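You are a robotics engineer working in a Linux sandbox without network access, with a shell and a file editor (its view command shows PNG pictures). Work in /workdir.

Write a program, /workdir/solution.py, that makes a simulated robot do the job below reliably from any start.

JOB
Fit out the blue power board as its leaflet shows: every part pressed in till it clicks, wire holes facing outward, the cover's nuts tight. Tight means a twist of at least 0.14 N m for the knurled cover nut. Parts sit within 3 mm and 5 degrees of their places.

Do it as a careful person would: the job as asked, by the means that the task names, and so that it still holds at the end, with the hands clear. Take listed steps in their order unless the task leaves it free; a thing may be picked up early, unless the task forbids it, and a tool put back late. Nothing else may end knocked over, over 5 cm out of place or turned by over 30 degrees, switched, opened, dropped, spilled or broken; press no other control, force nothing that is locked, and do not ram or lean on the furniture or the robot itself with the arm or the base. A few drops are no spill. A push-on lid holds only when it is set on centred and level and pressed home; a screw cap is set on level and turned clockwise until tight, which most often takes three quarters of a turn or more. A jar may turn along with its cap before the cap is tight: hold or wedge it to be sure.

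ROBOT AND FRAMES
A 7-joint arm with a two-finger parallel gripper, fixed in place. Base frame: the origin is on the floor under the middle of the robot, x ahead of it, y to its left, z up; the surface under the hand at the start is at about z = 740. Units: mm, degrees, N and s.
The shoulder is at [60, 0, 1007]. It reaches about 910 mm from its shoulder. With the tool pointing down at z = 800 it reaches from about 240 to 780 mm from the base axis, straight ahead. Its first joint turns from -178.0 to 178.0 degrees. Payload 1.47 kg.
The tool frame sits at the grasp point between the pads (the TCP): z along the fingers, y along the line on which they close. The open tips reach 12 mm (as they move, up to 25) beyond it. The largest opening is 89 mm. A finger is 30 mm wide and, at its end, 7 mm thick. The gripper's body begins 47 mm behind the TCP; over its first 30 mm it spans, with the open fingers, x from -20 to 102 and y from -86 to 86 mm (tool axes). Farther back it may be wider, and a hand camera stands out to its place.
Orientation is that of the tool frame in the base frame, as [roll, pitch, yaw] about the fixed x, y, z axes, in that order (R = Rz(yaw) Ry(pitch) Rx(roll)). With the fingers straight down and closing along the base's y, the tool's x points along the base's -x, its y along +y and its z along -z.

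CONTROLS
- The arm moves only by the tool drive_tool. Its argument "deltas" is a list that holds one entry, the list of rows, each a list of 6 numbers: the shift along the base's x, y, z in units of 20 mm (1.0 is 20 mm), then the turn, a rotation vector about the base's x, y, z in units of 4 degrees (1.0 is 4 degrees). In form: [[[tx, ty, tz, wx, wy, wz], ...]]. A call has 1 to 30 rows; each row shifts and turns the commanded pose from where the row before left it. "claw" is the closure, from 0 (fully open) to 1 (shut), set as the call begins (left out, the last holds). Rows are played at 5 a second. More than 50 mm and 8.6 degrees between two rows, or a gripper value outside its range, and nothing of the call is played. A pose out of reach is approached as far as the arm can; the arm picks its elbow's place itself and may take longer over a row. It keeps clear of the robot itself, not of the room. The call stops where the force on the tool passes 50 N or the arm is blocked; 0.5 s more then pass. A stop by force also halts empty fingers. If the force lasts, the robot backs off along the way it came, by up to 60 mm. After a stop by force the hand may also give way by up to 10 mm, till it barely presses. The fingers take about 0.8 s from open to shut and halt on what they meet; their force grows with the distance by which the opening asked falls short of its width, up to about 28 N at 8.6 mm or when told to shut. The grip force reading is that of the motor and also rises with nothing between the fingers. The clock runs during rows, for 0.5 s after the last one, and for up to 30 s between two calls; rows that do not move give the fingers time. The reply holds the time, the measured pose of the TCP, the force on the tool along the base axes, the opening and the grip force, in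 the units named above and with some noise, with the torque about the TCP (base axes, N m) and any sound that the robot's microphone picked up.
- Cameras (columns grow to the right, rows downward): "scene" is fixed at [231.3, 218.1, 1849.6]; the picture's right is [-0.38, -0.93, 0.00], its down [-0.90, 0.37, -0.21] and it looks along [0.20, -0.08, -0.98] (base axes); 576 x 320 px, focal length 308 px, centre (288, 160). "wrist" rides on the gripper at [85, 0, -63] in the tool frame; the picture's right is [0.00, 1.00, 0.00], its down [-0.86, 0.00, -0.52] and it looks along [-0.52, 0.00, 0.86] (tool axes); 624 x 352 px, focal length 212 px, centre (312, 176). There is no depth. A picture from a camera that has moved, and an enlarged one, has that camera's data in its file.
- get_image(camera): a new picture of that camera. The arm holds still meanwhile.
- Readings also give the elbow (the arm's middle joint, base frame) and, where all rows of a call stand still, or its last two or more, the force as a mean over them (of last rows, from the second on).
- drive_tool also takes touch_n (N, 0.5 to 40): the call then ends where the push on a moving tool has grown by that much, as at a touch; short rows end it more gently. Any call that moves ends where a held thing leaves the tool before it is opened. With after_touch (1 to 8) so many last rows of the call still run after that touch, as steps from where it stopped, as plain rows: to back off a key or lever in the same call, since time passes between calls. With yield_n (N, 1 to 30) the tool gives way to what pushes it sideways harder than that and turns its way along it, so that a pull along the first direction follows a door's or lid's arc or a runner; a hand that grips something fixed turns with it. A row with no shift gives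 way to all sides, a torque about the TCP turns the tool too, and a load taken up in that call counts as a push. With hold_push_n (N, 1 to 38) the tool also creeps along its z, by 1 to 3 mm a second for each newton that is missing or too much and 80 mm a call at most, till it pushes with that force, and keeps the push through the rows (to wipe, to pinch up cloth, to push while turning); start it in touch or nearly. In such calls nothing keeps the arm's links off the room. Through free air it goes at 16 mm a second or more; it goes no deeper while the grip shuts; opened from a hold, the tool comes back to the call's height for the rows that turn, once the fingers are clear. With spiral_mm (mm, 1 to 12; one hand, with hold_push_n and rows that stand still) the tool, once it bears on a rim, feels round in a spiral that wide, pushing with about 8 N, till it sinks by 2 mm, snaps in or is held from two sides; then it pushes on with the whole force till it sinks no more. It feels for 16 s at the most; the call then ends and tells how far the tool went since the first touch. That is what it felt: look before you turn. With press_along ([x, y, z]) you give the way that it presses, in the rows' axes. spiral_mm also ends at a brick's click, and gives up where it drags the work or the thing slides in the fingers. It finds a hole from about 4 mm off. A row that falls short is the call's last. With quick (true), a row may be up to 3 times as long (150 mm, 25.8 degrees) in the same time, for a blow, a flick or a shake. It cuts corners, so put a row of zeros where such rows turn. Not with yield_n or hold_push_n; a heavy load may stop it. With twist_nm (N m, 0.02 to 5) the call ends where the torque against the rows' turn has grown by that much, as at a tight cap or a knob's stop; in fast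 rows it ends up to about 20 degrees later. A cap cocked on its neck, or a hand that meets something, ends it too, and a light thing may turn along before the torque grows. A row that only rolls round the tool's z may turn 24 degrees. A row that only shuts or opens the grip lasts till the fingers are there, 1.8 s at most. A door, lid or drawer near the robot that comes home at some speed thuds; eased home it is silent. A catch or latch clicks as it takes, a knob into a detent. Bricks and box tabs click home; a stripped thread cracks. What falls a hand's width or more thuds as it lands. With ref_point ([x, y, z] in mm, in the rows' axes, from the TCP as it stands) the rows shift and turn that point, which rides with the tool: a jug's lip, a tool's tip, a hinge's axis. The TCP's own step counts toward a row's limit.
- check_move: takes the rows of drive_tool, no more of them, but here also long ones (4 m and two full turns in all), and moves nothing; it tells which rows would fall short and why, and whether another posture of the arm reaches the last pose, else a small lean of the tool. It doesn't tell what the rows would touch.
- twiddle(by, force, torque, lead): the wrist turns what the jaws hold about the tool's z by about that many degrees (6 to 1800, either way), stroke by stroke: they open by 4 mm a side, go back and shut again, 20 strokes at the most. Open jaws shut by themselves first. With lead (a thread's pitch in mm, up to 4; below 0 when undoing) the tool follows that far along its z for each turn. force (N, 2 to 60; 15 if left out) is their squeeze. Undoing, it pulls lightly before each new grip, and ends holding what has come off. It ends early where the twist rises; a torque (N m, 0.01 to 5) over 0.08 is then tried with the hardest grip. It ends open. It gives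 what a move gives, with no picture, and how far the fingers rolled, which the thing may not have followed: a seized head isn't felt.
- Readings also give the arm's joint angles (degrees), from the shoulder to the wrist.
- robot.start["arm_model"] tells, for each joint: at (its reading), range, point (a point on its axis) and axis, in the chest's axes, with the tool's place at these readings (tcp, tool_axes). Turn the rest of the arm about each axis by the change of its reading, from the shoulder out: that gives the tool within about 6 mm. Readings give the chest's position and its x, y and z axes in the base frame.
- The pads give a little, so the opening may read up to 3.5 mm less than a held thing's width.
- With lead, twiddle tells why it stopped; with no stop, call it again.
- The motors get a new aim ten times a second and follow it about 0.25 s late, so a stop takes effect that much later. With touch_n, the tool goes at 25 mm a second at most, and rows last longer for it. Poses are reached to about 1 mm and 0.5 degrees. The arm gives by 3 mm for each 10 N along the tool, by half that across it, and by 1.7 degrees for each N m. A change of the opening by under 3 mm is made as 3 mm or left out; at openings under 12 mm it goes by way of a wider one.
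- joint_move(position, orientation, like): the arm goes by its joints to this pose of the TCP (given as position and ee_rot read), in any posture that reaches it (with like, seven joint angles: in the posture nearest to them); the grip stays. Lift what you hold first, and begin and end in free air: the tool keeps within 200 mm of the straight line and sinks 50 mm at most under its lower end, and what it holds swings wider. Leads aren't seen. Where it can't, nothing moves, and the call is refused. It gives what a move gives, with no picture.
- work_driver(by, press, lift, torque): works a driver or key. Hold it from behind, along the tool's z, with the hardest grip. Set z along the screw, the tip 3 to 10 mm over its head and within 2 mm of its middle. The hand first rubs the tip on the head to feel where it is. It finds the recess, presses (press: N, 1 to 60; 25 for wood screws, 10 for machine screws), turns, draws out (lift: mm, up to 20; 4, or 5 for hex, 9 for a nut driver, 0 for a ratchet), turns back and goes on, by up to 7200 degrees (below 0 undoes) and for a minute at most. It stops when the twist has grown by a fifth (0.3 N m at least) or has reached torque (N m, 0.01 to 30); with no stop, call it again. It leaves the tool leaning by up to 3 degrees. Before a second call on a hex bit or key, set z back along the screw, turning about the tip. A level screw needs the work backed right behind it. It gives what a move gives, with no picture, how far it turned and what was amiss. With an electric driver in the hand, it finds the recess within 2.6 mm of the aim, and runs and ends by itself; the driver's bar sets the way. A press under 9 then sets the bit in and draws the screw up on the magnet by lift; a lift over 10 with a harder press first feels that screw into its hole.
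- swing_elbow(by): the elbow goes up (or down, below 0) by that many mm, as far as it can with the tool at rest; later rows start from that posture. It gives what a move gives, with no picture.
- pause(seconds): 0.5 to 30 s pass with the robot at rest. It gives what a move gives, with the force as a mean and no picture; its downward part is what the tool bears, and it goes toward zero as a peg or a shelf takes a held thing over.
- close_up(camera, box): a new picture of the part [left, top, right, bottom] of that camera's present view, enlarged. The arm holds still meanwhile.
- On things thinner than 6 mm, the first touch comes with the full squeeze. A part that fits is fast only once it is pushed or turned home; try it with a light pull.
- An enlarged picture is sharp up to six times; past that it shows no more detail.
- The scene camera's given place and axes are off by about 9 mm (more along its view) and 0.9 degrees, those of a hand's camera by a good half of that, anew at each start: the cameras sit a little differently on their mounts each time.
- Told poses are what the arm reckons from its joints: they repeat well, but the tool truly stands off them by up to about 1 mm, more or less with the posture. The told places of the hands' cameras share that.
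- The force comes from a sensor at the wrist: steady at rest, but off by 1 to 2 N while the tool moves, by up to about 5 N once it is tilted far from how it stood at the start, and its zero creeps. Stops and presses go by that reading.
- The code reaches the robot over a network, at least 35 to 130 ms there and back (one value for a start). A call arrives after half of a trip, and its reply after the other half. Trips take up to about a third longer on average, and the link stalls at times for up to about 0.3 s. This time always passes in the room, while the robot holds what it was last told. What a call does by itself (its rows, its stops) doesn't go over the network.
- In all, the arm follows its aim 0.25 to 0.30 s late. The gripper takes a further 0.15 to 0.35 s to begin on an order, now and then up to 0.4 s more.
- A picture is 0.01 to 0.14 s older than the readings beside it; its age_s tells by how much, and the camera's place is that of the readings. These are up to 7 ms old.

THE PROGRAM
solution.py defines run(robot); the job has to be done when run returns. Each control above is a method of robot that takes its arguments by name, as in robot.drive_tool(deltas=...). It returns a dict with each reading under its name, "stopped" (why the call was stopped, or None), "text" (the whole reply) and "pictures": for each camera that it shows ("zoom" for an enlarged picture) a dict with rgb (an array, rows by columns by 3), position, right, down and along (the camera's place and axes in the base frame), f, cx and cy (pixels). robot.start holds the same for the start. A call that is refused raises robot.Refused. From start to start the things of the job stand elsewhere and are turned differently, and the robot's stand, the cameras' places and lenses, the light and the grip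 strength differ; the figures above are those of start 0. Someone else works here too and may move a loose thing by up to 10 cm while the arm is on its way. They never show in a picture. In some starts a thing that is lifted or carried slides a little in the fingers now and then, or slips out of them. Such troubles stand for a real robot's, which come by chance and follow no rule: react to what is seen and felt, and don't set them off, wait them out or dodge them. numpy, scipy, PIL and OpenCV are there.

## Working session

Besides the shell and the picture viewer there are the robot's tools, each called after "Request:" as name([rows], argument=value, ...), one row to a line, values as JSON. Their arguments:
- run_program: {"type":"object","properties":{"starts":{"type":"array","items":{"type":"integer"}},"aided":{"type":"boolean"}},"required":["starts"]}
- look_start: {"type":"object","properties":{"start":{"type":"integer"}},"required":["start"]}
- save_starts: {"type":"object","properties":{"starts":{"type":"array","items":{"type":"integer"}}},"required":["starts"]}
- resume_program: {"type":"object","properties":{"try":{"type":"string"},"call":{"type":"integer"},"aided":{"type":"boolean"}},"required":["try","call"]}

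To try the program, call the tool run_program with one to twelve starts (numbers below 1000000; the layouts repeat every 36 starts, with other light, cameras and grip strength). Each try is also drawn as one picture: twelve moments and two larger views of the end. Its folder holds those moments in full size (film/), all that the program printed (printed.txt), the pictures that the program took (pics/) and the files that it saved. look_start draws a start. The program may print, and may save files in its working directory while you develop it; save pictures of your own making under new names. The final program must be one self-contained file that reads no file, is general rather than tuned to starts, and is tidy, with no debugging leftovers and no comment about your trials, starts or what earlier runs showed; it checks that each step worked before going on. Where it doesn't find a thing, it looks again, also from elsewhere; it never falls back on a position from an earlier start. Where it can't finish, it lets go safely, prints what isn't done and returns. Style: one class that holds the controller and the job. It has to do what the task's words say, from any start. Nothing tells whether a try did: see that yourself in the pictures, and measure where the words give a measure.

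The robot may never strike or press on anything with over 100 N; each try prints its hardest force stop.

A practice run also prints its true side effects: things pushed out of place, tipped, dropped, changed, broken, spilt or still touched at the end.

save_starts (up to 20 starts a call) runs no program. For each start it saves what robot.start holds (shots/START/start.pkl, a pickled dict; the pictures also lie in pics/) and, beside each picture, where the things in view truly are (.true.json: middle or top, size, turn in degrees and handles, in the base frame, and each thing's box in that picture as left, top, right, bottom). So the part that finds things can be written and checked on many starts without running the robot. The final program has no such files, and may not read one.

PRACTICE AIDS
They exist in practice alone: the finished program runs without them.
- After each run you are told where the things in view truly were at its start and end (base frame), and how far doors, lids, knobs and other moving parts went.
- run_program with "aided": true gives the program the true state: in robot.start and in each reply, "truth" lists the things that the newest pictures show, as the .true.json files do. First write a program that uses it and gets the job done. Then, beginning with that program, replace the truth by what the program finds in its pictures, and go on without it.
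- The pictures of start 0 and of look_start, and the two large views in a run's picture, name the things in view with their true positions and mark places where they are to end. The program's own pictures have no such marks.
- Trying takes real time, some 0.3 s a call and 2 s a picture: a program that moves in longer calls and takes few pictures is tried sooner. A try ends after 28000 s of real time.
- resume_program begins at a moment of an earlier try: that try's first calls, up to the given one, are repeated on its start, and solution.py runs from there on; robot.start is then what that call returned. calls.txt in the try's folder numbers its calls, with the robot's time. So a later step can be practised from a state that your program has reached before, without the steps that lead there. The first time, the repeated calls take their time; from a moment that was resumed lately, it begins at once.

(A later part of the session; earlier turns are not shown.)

```bash
cd /workdir/dev; sed -n 520,700p src/m_control.py; cat debug.py exp5.py exp6.py
```

```text
            self.push(lambda: self.tool[2, 3] - home[2, 3], 99, 38)
        left = self.tool[2, 3] - home[2, 3]
        self.shift(Z * 25, 12)
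        if self.clicks == clicks:
            self.grip(45)
            off = self.seated_pose(part, seat)
            if off is None or off[2, 3] > 0.9 or abs(left) > 1.5:
                raise Trouble("it hasn't clicked home")

    def put_on_cover(self, part, seat):
        """Lowers the held cover over the studs."""
        seat = self.hover(seat, STUD_TOP - COVER_REST - 7)
        self.lower_onto(seat, STUD_TOP - COVER_REST - 10, 1.8, 1.8, 5)
        self.let_go(8)
        self.shift(Z * 35, 12)

    def screw_on(self, part, seat):
        """Slips the held nut onto its stud and turns it till it is tight."""
        seat = self.hover(seat, STUD_TOP - seat[2, 3] + TABLE + 7)
        self.lower_onto(seat, STUD_TOP - COVER_REST - 15 + 2.5, 9, 9, 7)
        self.let_go(9)
        start = pose(seat[:3, 3] + Z * (5 + tip_of(22)), hand_down(yaw_of(self.tool)))
        tight = 0
        for _ in range(9):
            self.line(start, 3)
            self.settle(start, 0.3)
            stopped = self.note(self.robot.twiddle(by=1440, force=15, torque=TIGHT, lead=0.8))["stopped"]
            tight = tight + 1 if "rose to the torque" in (stopped or "") else 0
            if tight == 2:
                break
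        self.shift(Z * 35, 12)
        off = self.seated_pose(part, seat)
        if tight < 2 or off is None or off[2, 3] > 1.8:
            raise Trouble("it isn't tight on the cover")

    # ------------------------------------------------------------ the job

    def make_room(self, part):
        """Moves aside a loose neighbour that keeps the jaws from a part; tells whether there is one."""
        near = sorted((other for other in self.parts if other is not part and other.frame is not None and not other.fitted),
                      key=lambda other: gap(other.frame, part.frame)[0])
        for other in near[:3]:
            grasp = gap(other.frame, part.frame)[0] < 130 and choose_grasp(self.scene(part, other), part)
            if grasp and grasp.risk < RISKY:
                self.inspect(other)
                grasp = choose_grasp(self.scene(other), other, False)
                if grasp:
                    self.pick(other, grasp)
                    self.put_down()
                    return True
        return False

    def take(self, part, to_fit):
        """Picks a part up or, if it lies awkwardly, makes that easier. Tells whether it is held."""
        scene = self.scene(part)
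        grasp = choose_grasp(scene, part, to_fit)
        if grasp is None or grasp.risk > RISKY:
            plan = part.shoves < 2 and part.shape is not COVER and choose_shove(scene, part, 3)
            if not plan and (grasp is None or len(part.failed) > 1):
                if self.make_room(part):
                    return False
                plan = part.shape is not COVER and choose_shove(scene, part, -12)
            if plan:
                self.shove(part, plan)
                return False
        if grasp is None:
            raise Trouble("the jaws can't get at it")
        self.pick(part, grasp)
        return True

    def advance(self, part):
        """Takes a part and fits it or, if it doesn't lie right for that, sets it down better.
        Tells whether it is fitted."""
        for aside in (0, 9, -9):
            if self.stale or part.frame is None:
                self.survey(aside)
        if part.frame is None:
            part.rounds += ROUNDS // 2
            raise Trouble("it isn't to be seen")
        if self.board_doubted:
            self.measure_fixture(self.board)
            self.board_doubted = False
        self.inspect(part)
        for seat in seats_of(part, self.board) if part.shape.pins else []:
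            off = inverse(seat) @ part.frame
            if length(off[:2, 3]) < 2.5 and off[2, 3] < part.shape.pins - 0.4 and gap(seat, part.frame)[1] < 12:
                self.press_home(part, seat)
                return True
        to_fit = part.shape is not BUZZER or leaning(part.frame) or part.rounds > 5
        if not self.take(part, to_fit):
            return False
        seat = seat_for(self.scene(), part, self.hold.frame, self.hold.width) if to_fit else None
        if seat is None:
            self.put_down()
            return False
        if part.shape.pins:
            return self.press_in(part, seat)
        (self.put_on_cover if part.shape is COVER else self.screw_on)(part, seat)
        return True

    def free_hand(self):
        """Puts down whatever the hand holds, and takes the hand up."""
        for _ in range(3):
            try:
                self.rise(self.scene())
                if self.hold:
                    self.put_down()
                    self.rise(self.scene())
                return
            except (Trouble, self.robot.Refused) as trouble:
                print(f"While freeing the hand: {trouble}")

    def fit(self, part):
        """Goes for a part till it is fitted or has had its rounds."""
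        while not part.fitted and part.rounds < ROUNDS:
            part.rounds += 1
            try:
                if self.advance(part):
                    part.fitted, part.frame = True, self.board.frame @ part.seat
            except (Trouble, self.robot.Refused) as trouble:
                print(f"{part.name}: {trouble}")
                self.free_hand()

    def fit_out(self):
        """Works through the leaflet's steps in their order."""
        for aside in (0, 9, -9):
            try:
                if self.stale:
                    self.survey(aside)
            except (Trouble, self.robot.Refused) as trouble:
                print(f"While looking over the table: {trouble}")
        for step in self.steps * (self.board.frame is not None):
            # The leaning hand needs the next socket empty, and its wrist is freer facing away from the base.
            inward = step[0].shape is FUSE and self.board.frame[:2, 0] @ unit(self.board.frame[:2, 3]) < -0.5
            for part in step[::-1] if inward else step:
                self.fit(part)
            if not all(part.fitted for part in step) and not GO_ON:
                break
        self.free_hand()
        left = [part.name for part in self.parts if not part.fitted]
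        print("Not fitted: " + ", ".join(left) if left else "The board is fitted out.")


def run(robot):
    BoardFitter(robot).fit_out()


import pickle,time
np.set_printoptions(suppress=True,precision=1,linewidth=200)
def draw(view,shape,frame,img=None,color=(255,0,255)):
    if img is None: img=(255*(view.rgb/255.)**(1/1.4)).astype(np.uint8)
    idx,p,c=seen_edges(shape,carry(inverse(frame),view.camera[:3,3])); P=carry(frame,p); sc=view.screens; view.screens=[]; g=in_sight(view,P); view.screens=sc
    T=shape.tangent[idx]@frame[:3,:3].T*shape.span[idx,None]*.18
    for a,b in zip(project(view,(P-T)[g])[0],project(view,(P+T)[g])[0]):
        cv2.line(img,tuple((a*16).astype(int).tolist()),tuple((b*16).astype(int).tolist()),color,1,cv2.LINE_AA,4)
    return img
D=Record(n=0,s=None,t=time.time(),calls=0)
def pack(v): return dict(png=cv2.imencode('.jpg',v.rgb[...,::-1],[1,96])[1],tool=v.tool,camera=v.camera,f=v.f,centre=v.centre,opening=v.opening)
def keep(tag,views,draws,**more):
    D.n+=1; ims=[]
    for v in views[:3]:
        im=None
        for sh,f in draws:
            if f is not None: im=draw(v,sh,f,im)
        ims.append(v.rgb if im is None else im)
    cv2.imwrite(f'x{D.n:03d}_{tag}.jpg',np.hstack(ims)[...,::-1])
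    pickle.dump(dict(views=[pack(v) for v in views],things={t.name:t.frame for t in D.s.things()},cast=D.s.cast,part=D.part,**more),open(f'x{D.n:03d}_{tag}.pkl','wb')); return f'x{D.n:03d}'
def fmt(x):
    if isinstance(x,(float,np.floating)): return f'{x:.2f}'.rstrip('0').rstrip('.')
    if isinstance(x,(list,tuple,np.ndarray)): return '['+' '.join(fmt(round(float(y),1) if isinstance(x,np.ndarray) and np.ndim(y)==0 else y) for y in x)+']'
    return str(x)
def log(*a): print(f"[{D.calls} {D.s.reply['clock']:.0f}s {time.time()-D.t:.0f}]",*map(fmt,a),flush=True)
def spy(name):
    def deco(after):
        old=globals()[name]
        def new(*a,**k):
            r=old(*a,**k); after(r,*a,**k); return r
        globals()[name]=new
    return deco
def rel(a,b): return a[:3,3]-b[:3,3],turn_vector(a[:3,:3]@b[:3,:3].T)
@spy('match_closely')
def _(r,views,part,spot):
    n=keep('insp',views,[(part.shape,r and r.frame)],prior=part.frame,name=part.name,got=r and r.frame)
    if r: log(n,'insp',part.name,carry(r.frame,part.shape.middle),'up',r.frame[2,:3].round(2).tolist(),'low',carry(r.frame,part.shape.corners)[:,2].min()-740,'sc',r.score,r.share,r.fill,'lead',D.lead,'shade',shade_of(views,r).round(2).tolist())
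    else: log(n,'insp NONE',part.name,spot)
@spy('match_nearby')
def _(r,views,fx): log('  near',fx.name,*(['NONE'] if r is None else rel(r,fx.frame)))
@spy('best_turn')
def _(r,*a): D.lead=r.lead
@spy('match_cover')
def _(r,views,frame): log(keep('cover',views,[(COVER,r and r.frame)],prior=frame),'cover',r and (r.frame[:3,3],yaw_of(r.frame),r.share))
@spy('last_change')
def _(r,view,part):
    f=part.frame if r is None else r@part.frame; log(keep('last',[view],[(part.shape,f)],prior=part.frame,name=part.name),'last',*(['NONE'] if r is None else rel(f,part.frame)),edge_support([view],part.shape,f)[1])
@spy('match_held')
def _(r,views,shape,held): log(keep('held',views,[(shape,views[0].tool@r[0])],prior=held,got=r[0]),'held',*rel(r[0],held),r[1])
@spy('match_seated')
def _(r,view,shape,seat): log(keep('seated',[view],[(shape,None if r is None else seat@r)],seat=seat),'seated',*(['NONE'] if r is None else rel(r,np.eye(4))))
@spy('choose_grasp')
def _(g,scene,part,*a): log('grasp',part.name,g and ('FSLK'[g.purpose],round(g.cost,1),'risk',round(g.risk,1),'tilt',round(angle_between(g.tool[:3,2],-Z)),'w',round(g.width,1),round(g.opening,1),'jaws',(g.held[1,:3]).round(1).tolist()))
@spy('fit_mount')
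def _(r,views,told): log('mount',*rel(r[0],told),r[1])
class Counted:
    def __init__(s,r): s.r=r; s.start=r.start; s.Refused=r.Refused
    def __getattr__(s,n):
        def f(**k):
            D.calls+=1
            try: r=getattr(s.r,n)(**k)
            except s.r.Refused as e: log('REFUSED',n,str(e)[:150]); raise
            h=[l for l in r['text'].split('\n') if l.startswith('heard')]; st=r.get('stopped')
            if (h and 'snap' not in h[0]) or st and 'changed by as much' not in st or n=='twiddle': log('  !',n,h,st and st[:110],r.get('position'),r.get('fingers rolled',''),r.get('ft_torque') if n=='twiddle' else '')
            if 'truth' in r: D.truth=r['truth']
            return r
        return f
class Debug(BoardFitter):
    def __init__(s,r): D.s=s; D.part=None; super().__init__(Counted(r))
    def advance(s,part):
        if time.time()-D.t>CAP or part.name in SKIP or ONLY and not any(o in part.name for o in ONLY): part.rounds=999; return False
        D.part=part.name; log('==',part.name,part.rounds)
        pickle.dump(dict(calls=D.calls,told=s.told,start=D.start,mount=s.mount,q=s.mount_quality,cast=s.cast,foreign=s.foreign.astype(np.uint16),stale=s.stale,frames={t.name:t.frame for t in s.fixtures+s.parts},fitted=[p.name for p in s.parts if p.fitted]),open(f's{D.calls:04d}.pkl','wb'))
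        try: return super().advance(part)
        except (Trouble,s.robot.Refused): raise
        except Exception:
            import traceback; print('BUG',traceback.format_exc()[-900:]); part.rounds+=4; raise Trouble('bug')
    def find_parts(s,views,older):
        before={p.name:p.frame for p in s.parts}; super().find_parts(views,older); D.n+=1
        pickle.dump(dict(views=[pack(v) for v in views],before=before,things={t.name:t.frame for t in s.things()},cast=s.cast,fitted=[p.name for p in s.parts if p.fitted]),open(f'x{D.n:03d}_survey.pkl','wb'))
        log(f'x{D.n:03d} survey missing',[t.name for t in s.fixtures+s.parts if t.frame is None],'new',[(p.name,p.frame[:3,3].round().tolist()) for p in s.parts if p.frame is not None and not p.fitted and p.frame is not before[p.name] and D.n>1])
    def see_board(s,*views):
        b=s.board.frame; f=None
        try: f=super().see_board(*views); return f
        finally: log(keep('board',list(views),[(BOARD,b if f is None else f)],prior=b,hold=s.hold and s.hold.frame),'board',*(['NONE'] if f is None else rel(f,b)),edge_support(views,BOARD,b if f is None else f)[1])
    def touch(s,target,*a):
        c=s.clicks; r=super().touch(target,*a); log('  touch',r,s.tool[:3,3]-target[:3,3],s.force,'zero',s.zero,'SNAP'*(s.clicks>c)); return r
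    def push(s,height,rim,limit):
        L=[]; c=s.clicks
        def h():
            v=height(); t=f'{v:.1f}:{s.force[2]:.0f}'
            if not L or L[-1]!=t: L.append(t)
            return v
        super().push(h,rim,limit); log('  push',' '.join(L),'SNAP' if s.clicks>c else 'no snap',round(height(),1),s.force)
    def shove(s,part,p): log('drag',part.name,p.way,p.stroke,'tilt',round(angle_between(p.tool[:3,2],-Z)),unit(p.way)@p.tool[:3,:3]); super().shove(part,p); log('  shoved to',carry(part.frame,part.shape.middle))
    def measure_fixture(s,f): b=f.frame; super().measure_fixture(f); log('fixture',f.name,f.frame[:2,3],round(yaw_of(f.frame),1),*rel(f.frame,b))
    def level_camera(s,k): super().level_camera(k); log('  level',k)
    def grip(s,o):
        super().grip(o)
        if o==0: log('  shut',s.opening,s.force)
    def let_go(s,p): log('  let go',(s.tool@s.hold.frame)[:3,3],'tilt',angle_between(s.tool[:3,2],-Z)); super().let_go(p)
def run(robot):
    if RESUME:
        d=pickle.load(open(RESUME,'rb')); st=d.get('start') or pickle.load(open('/workdir/shots/0/start.pkl','rb'))
        robot.start={**robot.start,**{k:st[k] for k in ('pictures','arm_model','chest position','chest axes')}}
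    D.start={k:robot.start[k] for k in ('arm_model','chest position','chest axes')}; D.start['pictures']=dict(wrist={**robot.start['pictures']['wrist'],'rgb':np.broadcast_to(np.uint8(0),robot.start['pictures']['wrist']['rgb'].shape)[...,:1]})
    s=CLASS(robot)
    if RESUME:
        s.mount,s.mount_quality,s.cast,s.foreign,s.stale=d['mount'],d['q'],d['cast'],d['foreign'].astype(np.float32),d['stale']; D.calls=d['calls']
        s.told=d.get('told',s.told); s.levelled=5
        for t in s.fixtures+s.parts: t.frame=d['frames'][t.name]
        for p in s.parts: p.fitted=p.name in d['fitted']
    s.fit_out()
    print(' \n'*1200)
RESUME=None
CAP=3600
ONLY=()
SKIP=()
GO_ON=True
CLASS=Debug
CAP=4200
RESUME='/workdir/runs/024_start12/s0165.pkl'
class Exp(Debug):
    def push(s,height,rim,limit):
        first, sent, clicks = s.tool[:3, 3], np.zeros(3), s.clicks
        for k in range(14):
            step = np.r_[GAIN * s.force[:2] * (s.force[2] > 2), -1.9*(s.force[2]<limit)]
            s.play([np.r_[step, 0, 0, 0], np.zeros(6), np.zeros(6)])
            sent += step
            log(height(),s.force,'sent',sent,'went',s.tool[:3,3]-first,turn_vector(s.tool[:3,:3]@R0.T) if k else '',np.array(s.reply['ft_torque']).round(2).tolist())
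            if k==0: R0=s.tool[:3,:3]
            if s.clicks > clicks or s.force[2]>limit: break
        for w in (X,-X,-X,X,Y,-Y,-Y,Y):
            if s.clicks>clicks: break
            s.play([np.r_[w*1.5, 0, 0, 0], np.zeros(6), np.zeros(6)]); sent+=w*1.5
            log('wiggle',w,height(),s.force,'went',s.tool[:3,3]-first)
        log('snap',s.clicks>clicks)
        s.play([np.r_[0.9 * (s.tool[:3, 3] - first - sent), 0, 0, 0], np.zeros(6), np.zeros(6)])
    def fit_out(s):
        p=s.parts[0]; D.part=p.name
        p.frame=pickle.load(open('/workdir/runs/024_start12/x011_insp.pkl','rb'))['got']
        seat=min(seats_of(p,s.board),key=lambda f:gap(f,p.frame)[1])
        try: s.press_home(p,seat)
        except Trouble as t: print(t)
GAIN=.2
CLASS=Exp
```

```bash
cd /workdir/dev; cat src/h_plan.py
```

```text
# ---------------------------------------------------------------- what stands in the way

def skin(shape):
    """Points all over a shape, with the space about its pins and the lead-ins of its sockets."""
    if not hasattr(shape, "skin"):
        boxes = shape.boxes.copy()
        boxes[:, 1, 2] = np.maximum(boxes[:, 1, 2], 0)
        if hasattr(shape, "plate"):
            boxes[:, 0, 2] = boxes[:, 1, 2] = boxes[:, 1, 2] + 0.7 * (boxes[:, 1, 2] > 10)
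        shape.skin = np.vstack([box_points(box, 0.7) for box in boxes])
    return shape.skin


def widened(heights, reach):
    return cv2.dilate(heights, cv2.getStructuringElement(cv2.MORPH_ELLIPSE, (2 * reach + 1,) * 2))


def footprint(things, margin):
    """Where these things stand, in cells of 4 mm."""
    mask = np.zeros((EXTENT / 4).astype(int), np.uint8)
    for thing in things:
        mask[cells(mask, carry(thing.frame, skin(thing.shape)))] = 1
    return widened(mask, margin // 4) > 0


def strangers(heights, things):
    """What of the carved heights is no known thing's fringe. What has no back to be seen is the
    leaflet, which leans away, or a wall; the rest is low kit."""
    solid = (heights > 0) & ~footprint(things, 8) & (bulky(heights) | ~footprint(things, 16))
    solid = ndimage.binary_opening(solid, np.ones((3, 3)))
    closed = ndimage.binary_closing(np.pad(solid, 4, mode="edge"), np.ones((7, 7)))[4:-4, 4:-4]
    behind = np.cumsum(np.logical_and.accumulate(closed[::-1], 0)[::-1], 0)
    beside = np.logical_and.accumulate(closed[:, ::-1], 1)[:, ::-1] & (table_grid(4, 0)[..., 1] > 450)
    heights = np.where(behind, 8 + 8.5 * behind, np.minimum(heights, 36) * solid)
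    return np.where(beside, 600, heights).astype(np.float32)


def out_of_bounds(foreign):
    """Where no part is looked for: deep in the leaflet or a wall, and in or beyond other kit."""
    kit = (foreign > 0) & (foreign <= 36) & (table_grid(4, 0)[..., 1] < 0)
    kit = ndimage.binary_opening(ndimage.binary_closing(kit, np.ones((3, 3))), np.ones((15, 15)))
    beyond = np.logical_or.accumulate(kit[:, ::-1], 1)[:, ::-1]
    return ndimage.binary_erosion(beyond | (foreign > 36), iterations=3, border_value=1)


def make_terrain(things, foreign):
    """Heights above the table: as they are, and widened for fingers, hand and arm to keep away by."""
    grid = table_grid(4, TABLE)
    before = (grid[..., 0] < 290) & (np.abs(grid[..., 1]) < 450) & bulky(foreign)
    fine = np.roll(np.kron(foreign * ~before, np.ones((4, 4), np.float32)), (-2, -2), (0, 1))
    for thing in things:
        points = carry(thing.frame, skin(thing.shape))
        np.maximum.at(fine, cells(fine, points), (points[:, 2] - TABLE).astype(np.float32))
    coarse = widened(fine, 2)[::4, ::4].copy()
    return Record(fine=fine, snug=widened(fine, 1), roomy=widened(fine, 4), wide=widened(coarse, 4),
                  arm=widened(coarse, 15), room=4 * ndimage.distance_transform_edt((coarse == 0) & ~before),
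                  inland=4 * ndimage.distance_transform_edt(foreign == 0))


def clearance(heights, points):
    """How high the lowest of these points (the last axis but one) is above a map of heights."""
    return (points[..., 2] - TABLE - heights[cells(heights, points)]).min(-1)


def hand_room(terrain, tools, openings, fingers="snug"):
    """How high the hand is above what is under it, at any of these openings."""
    room = np.inf
    for opening in openings:
        tips, rest = hand_points(round(opening))
        room = np.minimum(room, clearance(getattr(terrain, fingers), carry(tools, tips)))
    return np.minimum(room, clearance(terrain.roomy, carry(tools, rest)) - 2.5)


def reachable(arm, terrain, tools):
    """The postures for these tool poses, and which of them the arm can take clear of everything."""
    joints, good = postures(arm, tools)
    return joints, good & (arm_room(arm, terrain, joints) > 0)


def arm_room(arm, terrain, joints):
    points = forward(arm, joints)[1]
    forearm = points[:, 5, None] + np.linspace(0, 1, 5)[:, None] * (points[:, 3] - points[:, 5])[:, None]
    return clearance(terrain.arm, forearm) - 60


# ---------------------------------------------------------------- grasps

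FIT, STAND, LAY, FETCH = range(4)
STEEPEST, PAD = 67.5, 15.0
RISKY = 8  # a grasp that costs more is put off till the part has been shoved into the open


def bearing_spots(shape, frame, closing):
    """Points of a part's body that the pads may bear on, and the width of a patch of them all."""
    low, high = shape.body
    way = closing @ frame[:3, :3]
    if shape.radial and abs(way[2]) < 0.5:
        return np.linspace(Z * low[2], Z * high[2], 25), high[2] - low[2]
    across = np.argmax(np.abs(way))
    steps = (np.mgrid[:9, :9].reshape(2, -1).T - 4) / 9 * (0.5 if across == 2 else 1)
    spots = np.insert(steps, across, 0, 1) * (high - low)
    return spots + (low + high) / 2, np.sqrt(np.prod(np.delete(np.ptp(spots, axis=0), across))) * 9 / 8


def jaw_options(part):
    """Ways to close the jaws on a part: the direction, the part's pose once they have squared it,
    the corners that they have to span, and a cost."""
    shape, frame = part.shape, part.frame
    body, middle = box_corners(shape.body), carry(frame, shape.body.mean(0))
    if shape.radial:
        level = unit(np.cross(frame[:3, 2], Z + 0.001 * X))
        for angle in range(0, 180, 15):
            closing = turn(frame[:3, 2] * angle) @ level
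            if abs(closing[2]) < 0.55:
                yield closing, frame, shape.hulls[0], 3 * abs(closing[2])
    for k in (2,) if shape.radial else (1,) if shape is COVER else (0, 1, 2):
        axis, corners, cost = frame[:3, k], shape.corners if k == 2 else body, 5.0 * (k == 2)
        slope = abs(90 - angle_between(axis, Z))
        if 3 < slope < 42:
            yield axis, frame, corners, cost + slope / 25
        for skew in (0, -14, 14, -28, 28)[:1 if shape is COVER else 5] * bool(slope < 25):
            closing = turn(Z * skew) @ unit(axis * (1, 1, 0))
            spin = aligning(axis, closing)
            yield (closing, pose(middle - spin @ middle, spin) @ frame, corners,
                   cost + (slope > 3) * (0.5 + slope / 30) + abs(skew) / 6)


def grasp_rotations(closing, axis):
    """The tool's rotations with its jaws along closing, and the way up between its pads."""
    up = unit(Z - closing * closing[2])
    side = np.cross(closing, up)
    along = np.degrees(np.arctan2(axis @ side, axis @ up))
    backs = [np.cos(a) * up + np.sin(a) * side for a in np.radians(np.r_[-67, -60:61:7.5, 67, -64, 64, along])]
    return up, side, np.array([np.c_[np.cross(back, jaws), jaws, -back] for back in backs
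                               if angle_between(back, Z) < STEEPEST for jaws in (closing, -closing)])


@lru_cache(maxsize=256)
def hand_corners(opening):
    return np.vstack([box_corners(box) for box in list(hand_boxes(opening)) + HAND_REAR])


def resting_ways(shape, held, width):
    """How a part can be put down from these holds, which differ by shifts only: the purpose, the side
    that is then up, their costs, and from which of them the hand gets it near enough to the table."""
    sides = [X, -X, unit(X - Z), unit(-X - Z)] if shape is FUSE else [X, -X, Y, -Y]
    if shape.radial:
        sides = [unit(-held[0, 2, :3] * (1, 1, 0) + 1e-6 * X)]
    corners = hand_corners(round(width))
    for purpose, up in [(STAND, Z)] * shape.stands + [(LAY, side) for side in sides] + [(FETCH, -Z)]:
        way = held[0, :3, :3] @ up
        tilt = angle_between(way, -Z)
        if tilt < STEEPEST + 2 and abs(way[1]) < 0.3:
            room = (corners @ way - 2.5 * (corners[:, 2] < -20)).min() - held[:, :3, 3] @ way - (shape.corners @ up).min()
            fall = np.maximum(0, 1.2 * (purpose == STAND) - room)
            cost = 4.5 * purpose + max(0, tilt - 30) / 12 + fall / 2 + (-0.9 < up[2] < 0)
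            yield purpose, up, cost, fall < (11 if purpose == LAY else 0.5)


def upright(shape, held):
    """Whether a hold lets the hand stand steeply enough to fit the part from above."""
    return angle_between(held[:3, 2], -Z) < (36 if shape.pins else 13) and abs(held[1, 2]) < 0.23


def grasps_of(part, arm, terrain):
    """The ways to take a part that seem clear of the terrain, in bundles that differ by shifts only."""
    shape = part.shape
    for closing, squared, corners, cost in jaw_options(part):
        reach = carry(part.frame, corners) @ closing
        width, centre = np.ptp(carry(squared, corners) @ closing), carry(squared, shape.body.mean(0))
        centre = centre + closing * ((reach.min() + reach.max()) / 2 - centre @ closing)
        spots, patch = bearing_spots(shape, squared, closing)
        spots, tip = carry(squared, spots), tip_of(width)
        up, side, rotations = grasp_rotations(closing, squared[:3, 2])
        within_reach = reachable(arm, terrain, pose(centre - rotations[:, :, 2] * tip, rotations))[1]
        top, depths = (spots @ up).max(), np.array([4.5, 7.5, 10, 13, 17, 21.0])
        sag = width / 2 * abs(part.frame[:3, :3] @ (closing @ squared[:3, :3]) @ up)
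        offsets = np.arange(-16, 16.1, 1 if shape is FUSE else 2)
        for rotation in rotations[within_reach]:
            drop = PAD * abs(rotation[:, 0] @ up)
            deepest = pose(centre + offsets[:, None] * side + up * (top - depths[-1] + drop - centre @ up)
                           - rotation[:, 2] * tip, rotation)
            for play, fingers, dear in ((10, "roomy", 0), (9, "snug", 0.8), (4.5, "snug", 2.0)):
                opening = np.ptp(reach) + play
                lift = (0.6 - hand_room(terrain, deepest, (width, opening), fingers)) / up[2]
                lifts = np.maximum(lift[:, None], depths[-1] - depths)
                tools = shifted(deepest[:, None], lifts[..., None] * up)
                local = (spots - up * sag - tools[..., None, :3, 3]) @ rotation
                inset = 2.5 if len(spots) == 25 else 0
                borne = (np.abs(local[..., 0]) < PAD - inset) & (local[..., 2] < tip - 0.3 - inset * drop / PAD)
                size = patch * borne.mean(-1) ** (1 if inset else 0.5)
                aside = np.abs(np.sum(borne * (local[..., 0] - local[..., 0].mean(-1, keepdims=True)), -1)
                               / np.maximum(borne.sum(-1), 1))
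                costs = (cost + dear + 14 / np.maximum(size, 0.1) + 3 * np.maximum(0, 4.4 - size) + 0.08 * aside
                         + 0.02 * np.abs(local[..., 0].mean(-1)) + 0.5 * (lift[:, None] > lifts - 0.1)
                         + max(0, angle_between(rotation[:, 2], -Z) - 58) / 16)
                fresh = np.diff(lifts, prepend=99) < -0.5
                good = (size > 3.2) & fresh & (local[..., 2].min(-1) > tip - 36)
                if good.any():
                    yield Record(tools=tools[good], costs=costs[good], squared=squared, width=width, opening=opening,
                                 up=up, fingers=fingers)
                if lift.min() < 1:
                    break


def seats_of(part, board):
    """The poses in which a part is fitted."""
    yaws = range(0, 360, 30 if part.shape is NUT else part.shape.alike)
    return np.array([board.frame @ part.seat @ flat_pose(0, 0, 0, yaw) for yaw in yaws])


def cheapest(arm, terrain, joints, tools, costs, count=150):
    """The index of the tool pose that costs least, the way there included, among those within reach."""
    order = np.argsort(costs)
    for first in range(0, min(len(order), 6 * count), count):
        batch = order[first:first + count]
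        there, good = reachable(arm, terrain, np.concatenate([tools[batch], shifted(tools[batch], Z * 60)]))
        good = good.reshape(2, -1).all(0)
        if good.any():
            total = costs[batch] + np.abs(there[:len(batch)] - joints).max(1) / 120 + strain(arm, there[:len(batch)])
            return batch[np.argmin(np.where(good, total, np.inf))]
    return None


def strain(arm, joints):
    """A cost for postures near the ends of the joints' ranges."""
    return np.maximum(0, 1 - np.minimum(joints - arm.limits[:, 0], arm.limits[:, 1] - joints).min(1) / 20)


def fitting_costs(scene, part, held, width):
    """For each way that a part may sit (rows) and each of these holds: a cost, which grows with how far
    the hand keeps the part from its seat, and is infinite where the socket wouldn't catch it."""
    shape, tools = part.shape, seats_of(part, scene.fixtures[0])[:, None] @ inverse(held)
    short = -hand_room(scene.terrain, tools, (width, width + 5))
    costs = 1.0 * (hand_room(scene.terrain, shifted(tools, Z * shape.caught), (width + 6,), "roomy") < 0)
    tilt = angle_between(held[:, :3, 2], -Z)
    if shape.pins:
        return np.where(short < shape.caught, costs + tilt / 14 + 0.5 * np.maximum(0, short + 1), np.inf)
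    tips = carry(inverse(held), [(side * PAD, 0, tip_of(width)) for side in (-1, 1)])
    return np.where((short < 6) & (tips[..., 2].min(-1) > 1.8), costs + tilt / 3, np.inf)


def seat_for(scene, part, held, width):
    """The pose in which to fit a part that is held so, or None."""
    if not upright(part.shape, held):
        return None
    frames, costs = seats_of(part, scene.fixtures[0]), fitting_costs(scene, part, held[None], width)[:, 0]
    good = np.isfinite(costs)
    best = cheapest(scene.arm, scene.terrain, scene.joints, shifted(frames[good], Z * 6) @ inverse(held), costs[good])
    return None if best is None else frames[good][best]


def free_spots(scene, count=24):
    """Places on the bare table with room about them, each with a cost; near ones are better."""
    grid, terrain = table_grid(4, TABLE), scene.terrain
    costs = np.maximum(0, 105 - terrain.room) / 25 + np.maximum(0, 130 - terrain.inland) / 50 + 99 * (terrain.room < 36)
    costs += np.abs(length(grid[..., :2]) - 470) / 60
    for end in (scene.fixtures[0].frame, forward(scene.arm, scene.joints[None])[0][0]):
        costs += length(grid[..., :2] - end[:2, 3]) / 350
    spots = []
    for _ in range(count):
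        best = np.unravel_index(np.argmin(costs), costs.shape)
        spots.append((grid[best].astype(float), costs[best]))
        costs[length(grid - grid[best]) < 45] = 999
    return [spot for spot in spots if spot[1] < 99]


def next_grasps(shape, frames, up, tilt):
    """For a part at rest with this side up: tool poses, so far off the vertical, that would right it."""
    centres, tools = carry(frames, shape.body.mean(0)), []
    centres[:, 2] = np.maximum(TABLE + 1, centres[:, 2] - 5)
    for way in [Z] if abs(up[2]) < 0.8 else [X, -X, Y, -Y]:
        outward = frames[:, :3, :3] @ way
        rotations = turn(Z * bearing_of(-outward)[:, None]) @ turn(Y * -tilt) @ DOWN
        tools.append(pose(centres + rotations @ (PAD + 0.7, 0, -25), rotations))
    return np.stack(tools, 1)


def place_for(scene, shape, held, width, up):
    """The pose in which to set a held part down on the table with this side up, or None."""
    terrain = scene.terrain
    rest = pose(Z * -(shape.corners @ up).min(), aligning(up, Z) if up[2] > -0.99 else turn(X * 180))
    rest[:2, 3] -= carry(rest, shape.middle)[:2]
    places = [(flat_pose(*spot, yaw) @ rest, cost) for spot, cost in free_spots(scene) for yaw in range(0, 360, 20)]
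    if not places:
        return None
    frames, costs = map(np.array, zip(*places))
    lift = np.maximum(0, -hand_room(terrain, frames @ inverse(held), (width, width + 10), "roomy"))
    lift += 99 * (clearance(terrain.wide, carry(frames, skin(shape)[::len(skin(shape)) // 200])) < -0.5)
    good = lift < min(lift.min(), 13) + 0.5
    frames, costs = shifted(frames, lift[:, None] * Z)[good], costs[good]
    if up[2] < 0.5 and good.any():
        strains = 0
        for tilt in (60, 67):
            ahead = next_grasps(shape, frames, up, tilt).reshape(-1, 4, 4)
            joints, fine = reachable(scene.arm, terrain, ahead)
            fine &= reachable(scene.arm, terrain, shifted(ahead, Z * 70))[1]
            fine &= hand_room(terrain, ahead, (shape.radius * 2 + 10,), "roomy") > 0
            strains = strains + np.where(fine, 3 * strain(scene.arm, joints), 8).reshape(len(frames), -1)
        costs += strains.min(1)
    best = cheapest(scene.arm, terrain, scene.joints, frames @ inverse(held), costs)
    return None if best is None else frames[best]


def choose_grasp(scene, part, to_fit=True):
    """The grasp that brings a part nearest to being fitted, or None."""
    shape, choices = part.shape, []
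    for bundle in grasps_of(part, scene.arm, scene.terrain):
        held = inverse(bundle.tools) @ bundle.squared
        risks = bundle.costs + sum(3.0 for failed in part.failed if gap(failed, bundle.tools[0])[1] < 25)
        ways = list(resting_ways(shape, held, bundle.width))
        if to_fit and upright(shape, held[0]):
            costs = fitting_costs(scene, part, held, bundle.width)
            if np.isfinite(costs).any():
                tools = shifted(seats_of(part, scene.fixtures[0]), Z * 20) @ inverse(held[0])
                cost = costs[reachable(scene.arm, scene.terrain, tools)[1]].min(0, initial=np.inf)
                ways.append((FIT, Z, cost, np.isfinite(cost)))
        for purpose, _, cost, good in ways:
            total = risks + cost + 2 * part.aims.count(purpose) + (risks > RISKY) * 2 * risks
            best = np.flatnonzero(good)[np.argsort(total[good])][:3]
            choices += [(total[k], purpose, bundle, bundle.tools[k], held[k], risks[k]) for k in best]
    for cost, purpose, bundle, tool, held, risk in sorted(choices, key=lambda choice: choice[0])[:600]:
        path = shifted(tool, np.array([0, 6, 12, 24, 40])[:, None] * bundle.up)
        if (hand_room(scene.terrain, path, (bundle.opening,), bundle.fingers).min() > 0
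                and reachable(scene.arm, scene.terrain, path[::4])[1].all()
                and (purpose != FIT or seat_for(scene, part, held, bundle.width) is not None)):
            return Record(tool=tool, held=held, purpose=purpose, cost=cost, risk=risk, width=bundle.width,
                          opening=bundle.opening, up=bundle.up)
    return None


def roomier_ways(terrain, part, least):
    """Level shifts that take a part toward where it has at least so much more room, each with its worth."""
    shape = part.shape
    points = carry(part.frame, skin(shape)[::len(skin(shape)) // 300])
    middle, floor = carry(part.frame, shape.body.mean(0)), points[:, 2].min() - TABLE
    points[:, :2] += 0.22 * (middle - points)[:, :2]
    walls, ledge = (-widened(-terrain.fine, reach) for reach in (1, 5))
    room = np.minimum(ndimage.distance_transform_edt(terrain.snug < max(0, floor) + 3), shape.radius + 14)
    spans = np.arange(0, 130, 4.0)
    for way in turn(Z * np.arange(0, 360, 15)[:, None])[:, :, 0]:
        above = clearance(walls, points + spans[:, None, None] * way)
        ends = middle + spans[:, None] * way
        inland = terrain.inland[cells(terrain.inland, ends)]
        free = np.logical_and.accumulate((above > min(0, above[0]) - 1) & (inland >= min(inland[0], 45)))
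        worth = room[cells(room, ends)] - spans / 16 - np.maximum(0, length(ends[:, :2]) - 740) / 4
        worth[1:] -= 9 * np.logical_or.accumulate(ledge[cells(ledge, ends[1:])] < floor - 3)
        best = 2 + np.argmax(np.where(free, worth, -np.inf)[2:])
        if free[best] and worth[best] > worth[0] + least:
            yield worth[best], way * min(spans[best], 36)


def choose_shove(scene, part, least):
    """How to shove a part into the open with one finger of the open hand, which is rolled so that the
    other finger stays high: the pose to begin in, the hand's way and the part's; or None."""
    terrain, shape, choices = scene.terrain, part.shape, []
    points, middle = carry(part.frame, skin(shape)), carry(part.frame, shape.body.mean(0))
    top, crowded = points[length(points[:, :2] - middle[:2]) < 6, 2].max(), Record(**vars(terrain))
    crowded.snug = terrain.snug.copy()
    for spread in sphere_points(14) * (1.8, 1.8, 0):
        np.maximum.at(crowded.snug, cells(crowded.snug, points + spread), (points[:, 2] - TABLE).astype(np.float32))
    holds = [(yaw, tilt, edge, side) for yaw in range(0, 360, 30) for side in (-1, 1)
             for tilt, edge in ((0, 0), (0, 12), (0, -12), (18, -15), (-18, 15), (38, -15), (-38, 15))]
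    yaws, tilts, edges, sides = np.array(holds).T
    leaning_hands = turn(Z * yaws[:, None]) @ DOWN @ turn(X * 10 * sides[:, None]) @ turn(Y * tilts[:, None])
    tips = np.c_[edges, sides * (WIDEST / 2 + 3.5), np.full(len(holds), tip_of(WIDEST))]
    fitting = (leaning_hands[:, 0, 2] > -0.4) & (leaning_hands[:, 0, 2] < 0.2)
    for worth, way in sorted(roomier_ways(terrain, part, least), key=lambda pair: -pair[0]):
        if len(choices) > 400:
            break
        hands, along = turn(Z * bearing_of(way)) @ leaning_hands[fitting], unit(way)
        rear = ((middle - points) @ along).max()
        for back in (5, 8, 13, 21):
            tools = pose(middle - along * (rear + back) - np.einsum("nij,nj->ni", hands, tips[fitting]), hands)
            path = shifted(tools[:, None], np.linspace(0, 1, 9)[:, None] * (way + along * back))
            lift = 0.5 - np.minimum(hand_room(crowded, tools, (WIDEST,)), hand_room(terrain, path, (WIDEST,)).min(1))
            bite = np.minimum(top - middle[2] - lift, 6)
            costs = 1.5 * (6 - bite) - 3 * np.abs(along @ hands)[:, 1] + np.abs(edges[fitting]) / 10 + back / 8 - worth / 3
            choices += [(costs[k], shifted(tools[k], Z * lift[k]), way + along * (back - 3), way)
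                        for k in np.flatnonzero(bite > 2.2)]
    for _, tool, stroke, way in sorted(choices, key=lambda choice: choice[0])[:300]:
        if reachable(scene.arm, terrain, shifted(tool, np.array([Z * 60, Z * 0, stroke])))[1].all():
            return Record(tool=tool, stroke=stroke, way=way)
    return None


def on_support(shape, frame, terrain):
    """A pose that was seen to sink into the table or a tray's floor, or to float just over it, put onto it."""
    corners = carry(frame, np.vstack(shape.hulls + [shape.corners[shape.corners[:, 2] < 0]]))
    floor = TABLE + np.minimum(-widened(-terrain.fine, 3)[cells(terrain.fine, corners)], TRAY_TOP)
    sunk = (floor - corners[:, 2]).max()
    return shifted(frame, Z * sunk * (sunk > -1.2))


# ---------------------------------------------------------------- viewpoints and routes

def in_the_open(terrain, tools, opening, load=None):
    """How high the hand, and the points of what it carries, are above all that is near them."""
    points = hand_points(round(opening))[1][::2]
    points = np.vstack([points, hand_corners(round(opening))] + ([] if load is None else [load]))
    return clearance(terrain.wide, carry(tools, points))


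def viewpoints(scene, mount, point, radius, distance, count):
    """Tool poses from which the camera sees a ball about a point from different sides."""
    ways = np.array([turn(Z * azimuth) @ turn(Y * polar)[:, 2] for polar in (12, 32, 46) for azimuth in range(0, 360, 30)])
    spans = np.arange(radius, distance, 3.0)
    hidden_by = -clearance(scene.terrain.snug, point + spans[:, None] * ways[:, None])
    tools, looks, costs = [], [], []
    for way, blocked in zip(ways, hidden_by):
        for yaw in (0, 60, -60, 120, -120, 180):
            for far in (1, 1.3):
                tool = viewing_pose(mount, point + way * distance * far, point, bearing_of(point) + yaw)
                x, y, z = carry(inverse(tool @ mount), point)
                eyes = carry(inverse(tool), point + 0.8 * radius * sphere_points(12))
                if abs(x) < 0.75 * z and -0.6 * z < y < 0.3 * z and not hidden(eyes, mount[:3, 3], hand_boxes(88.8)).any():
                    tools.append(tool), looks.append(way)
                    costs.append(np.clip(blocked + 3, 0, 9) / 3 + 3 * (far - 1) + abs(x / z) / 2)
    tools, looks, costs = map(np.array, (tools, looks, costs))
    joints, good = reachable(scene.arm, scene.terrain, tools)
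    good &= in_the_open(scene.terrain, tools, 88.8) > 25
    chosen, last, spread = [], scene.joints, np.full(len(tools), 48.0)
    for _ in range(count * good.any()):
        total = costs + strain(scene.arm, joints) + np.abs(joints - last).max(1) / 130 - spread / 12
        best = np.argmin(np.where(good, total - (not chosen) * (looks[:, 2] < 0.9), np.inf))
        chosen.append(tools[best])
        last, spread = joints[best], np.minimum(spread, angle_between(looks, looks[best]))
    return chosen


def way_out(scene, tool, opening, load, height):
    """Tool poses that lead up to a height and then away from tall things, ending in the open."""
    above = shifted(tool, Z * max(0, TABLE + height - carry(tool, np.vstack([hand_corners(round(opening)), load]))[:, 2].min()))
    inward = unit((np.array([430, 0, 0]) - above[:3, 3]) * (1, 1, 0))
    tries = shifted(above, np.array([inward * far + Z * up for far in (0, 25, 50, 90, 140) for up in (0, 30)]))
    room = np.minimum(in_the_open(scene.terrain, tries, opening, load) - 15, 0) - 99 * ~reachable(scene.arm, scene.terrain, tries)[1]
    return [above, tries[np.argmax(room)]]


def route_to(scene, target, opening, load):
    """Postures that lead from the arm's present one to a pose in the open, clear of everything."""
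    arm, last, best = scene.arm, postures(scene.arm, target[None])[0][0], (-np.inf, None)
    ends = forward(arm, np.array([scene.joints, last]))[0][:, :3, 3]
    for inward, up in ((0, 0), (40, 50), (100, 120), (170, 220)):
        stops = [bent_to(arm, joints, end * np.r_[[max(1 - inward / length(end[:2]), min(1, 380 / length(end[:2])))] * 2, 1] + Z * up)
                 for joints, end in zip((scene.joints, last), ends)] * bool(up)
        route = [scene.joints]
        for stop in stops + [last]:
            route += joint_route(arm, route[-1], stop)
        path = np.vstack([np.linspace(a, b, int(np.abs(b - a).max() / 4) + 2) for a, b in zip(route, route[1:])])
        room = min(in_the_open(scene.terrain, forward(arm, path)[0], opening, load).min(), arm_room(arm, scene.terrain, path).min() + 20)
        best = max(best, (room, route[1:]), key=lambda pair: pair[0])
        if room > 10:
            break
    return best[1]
```

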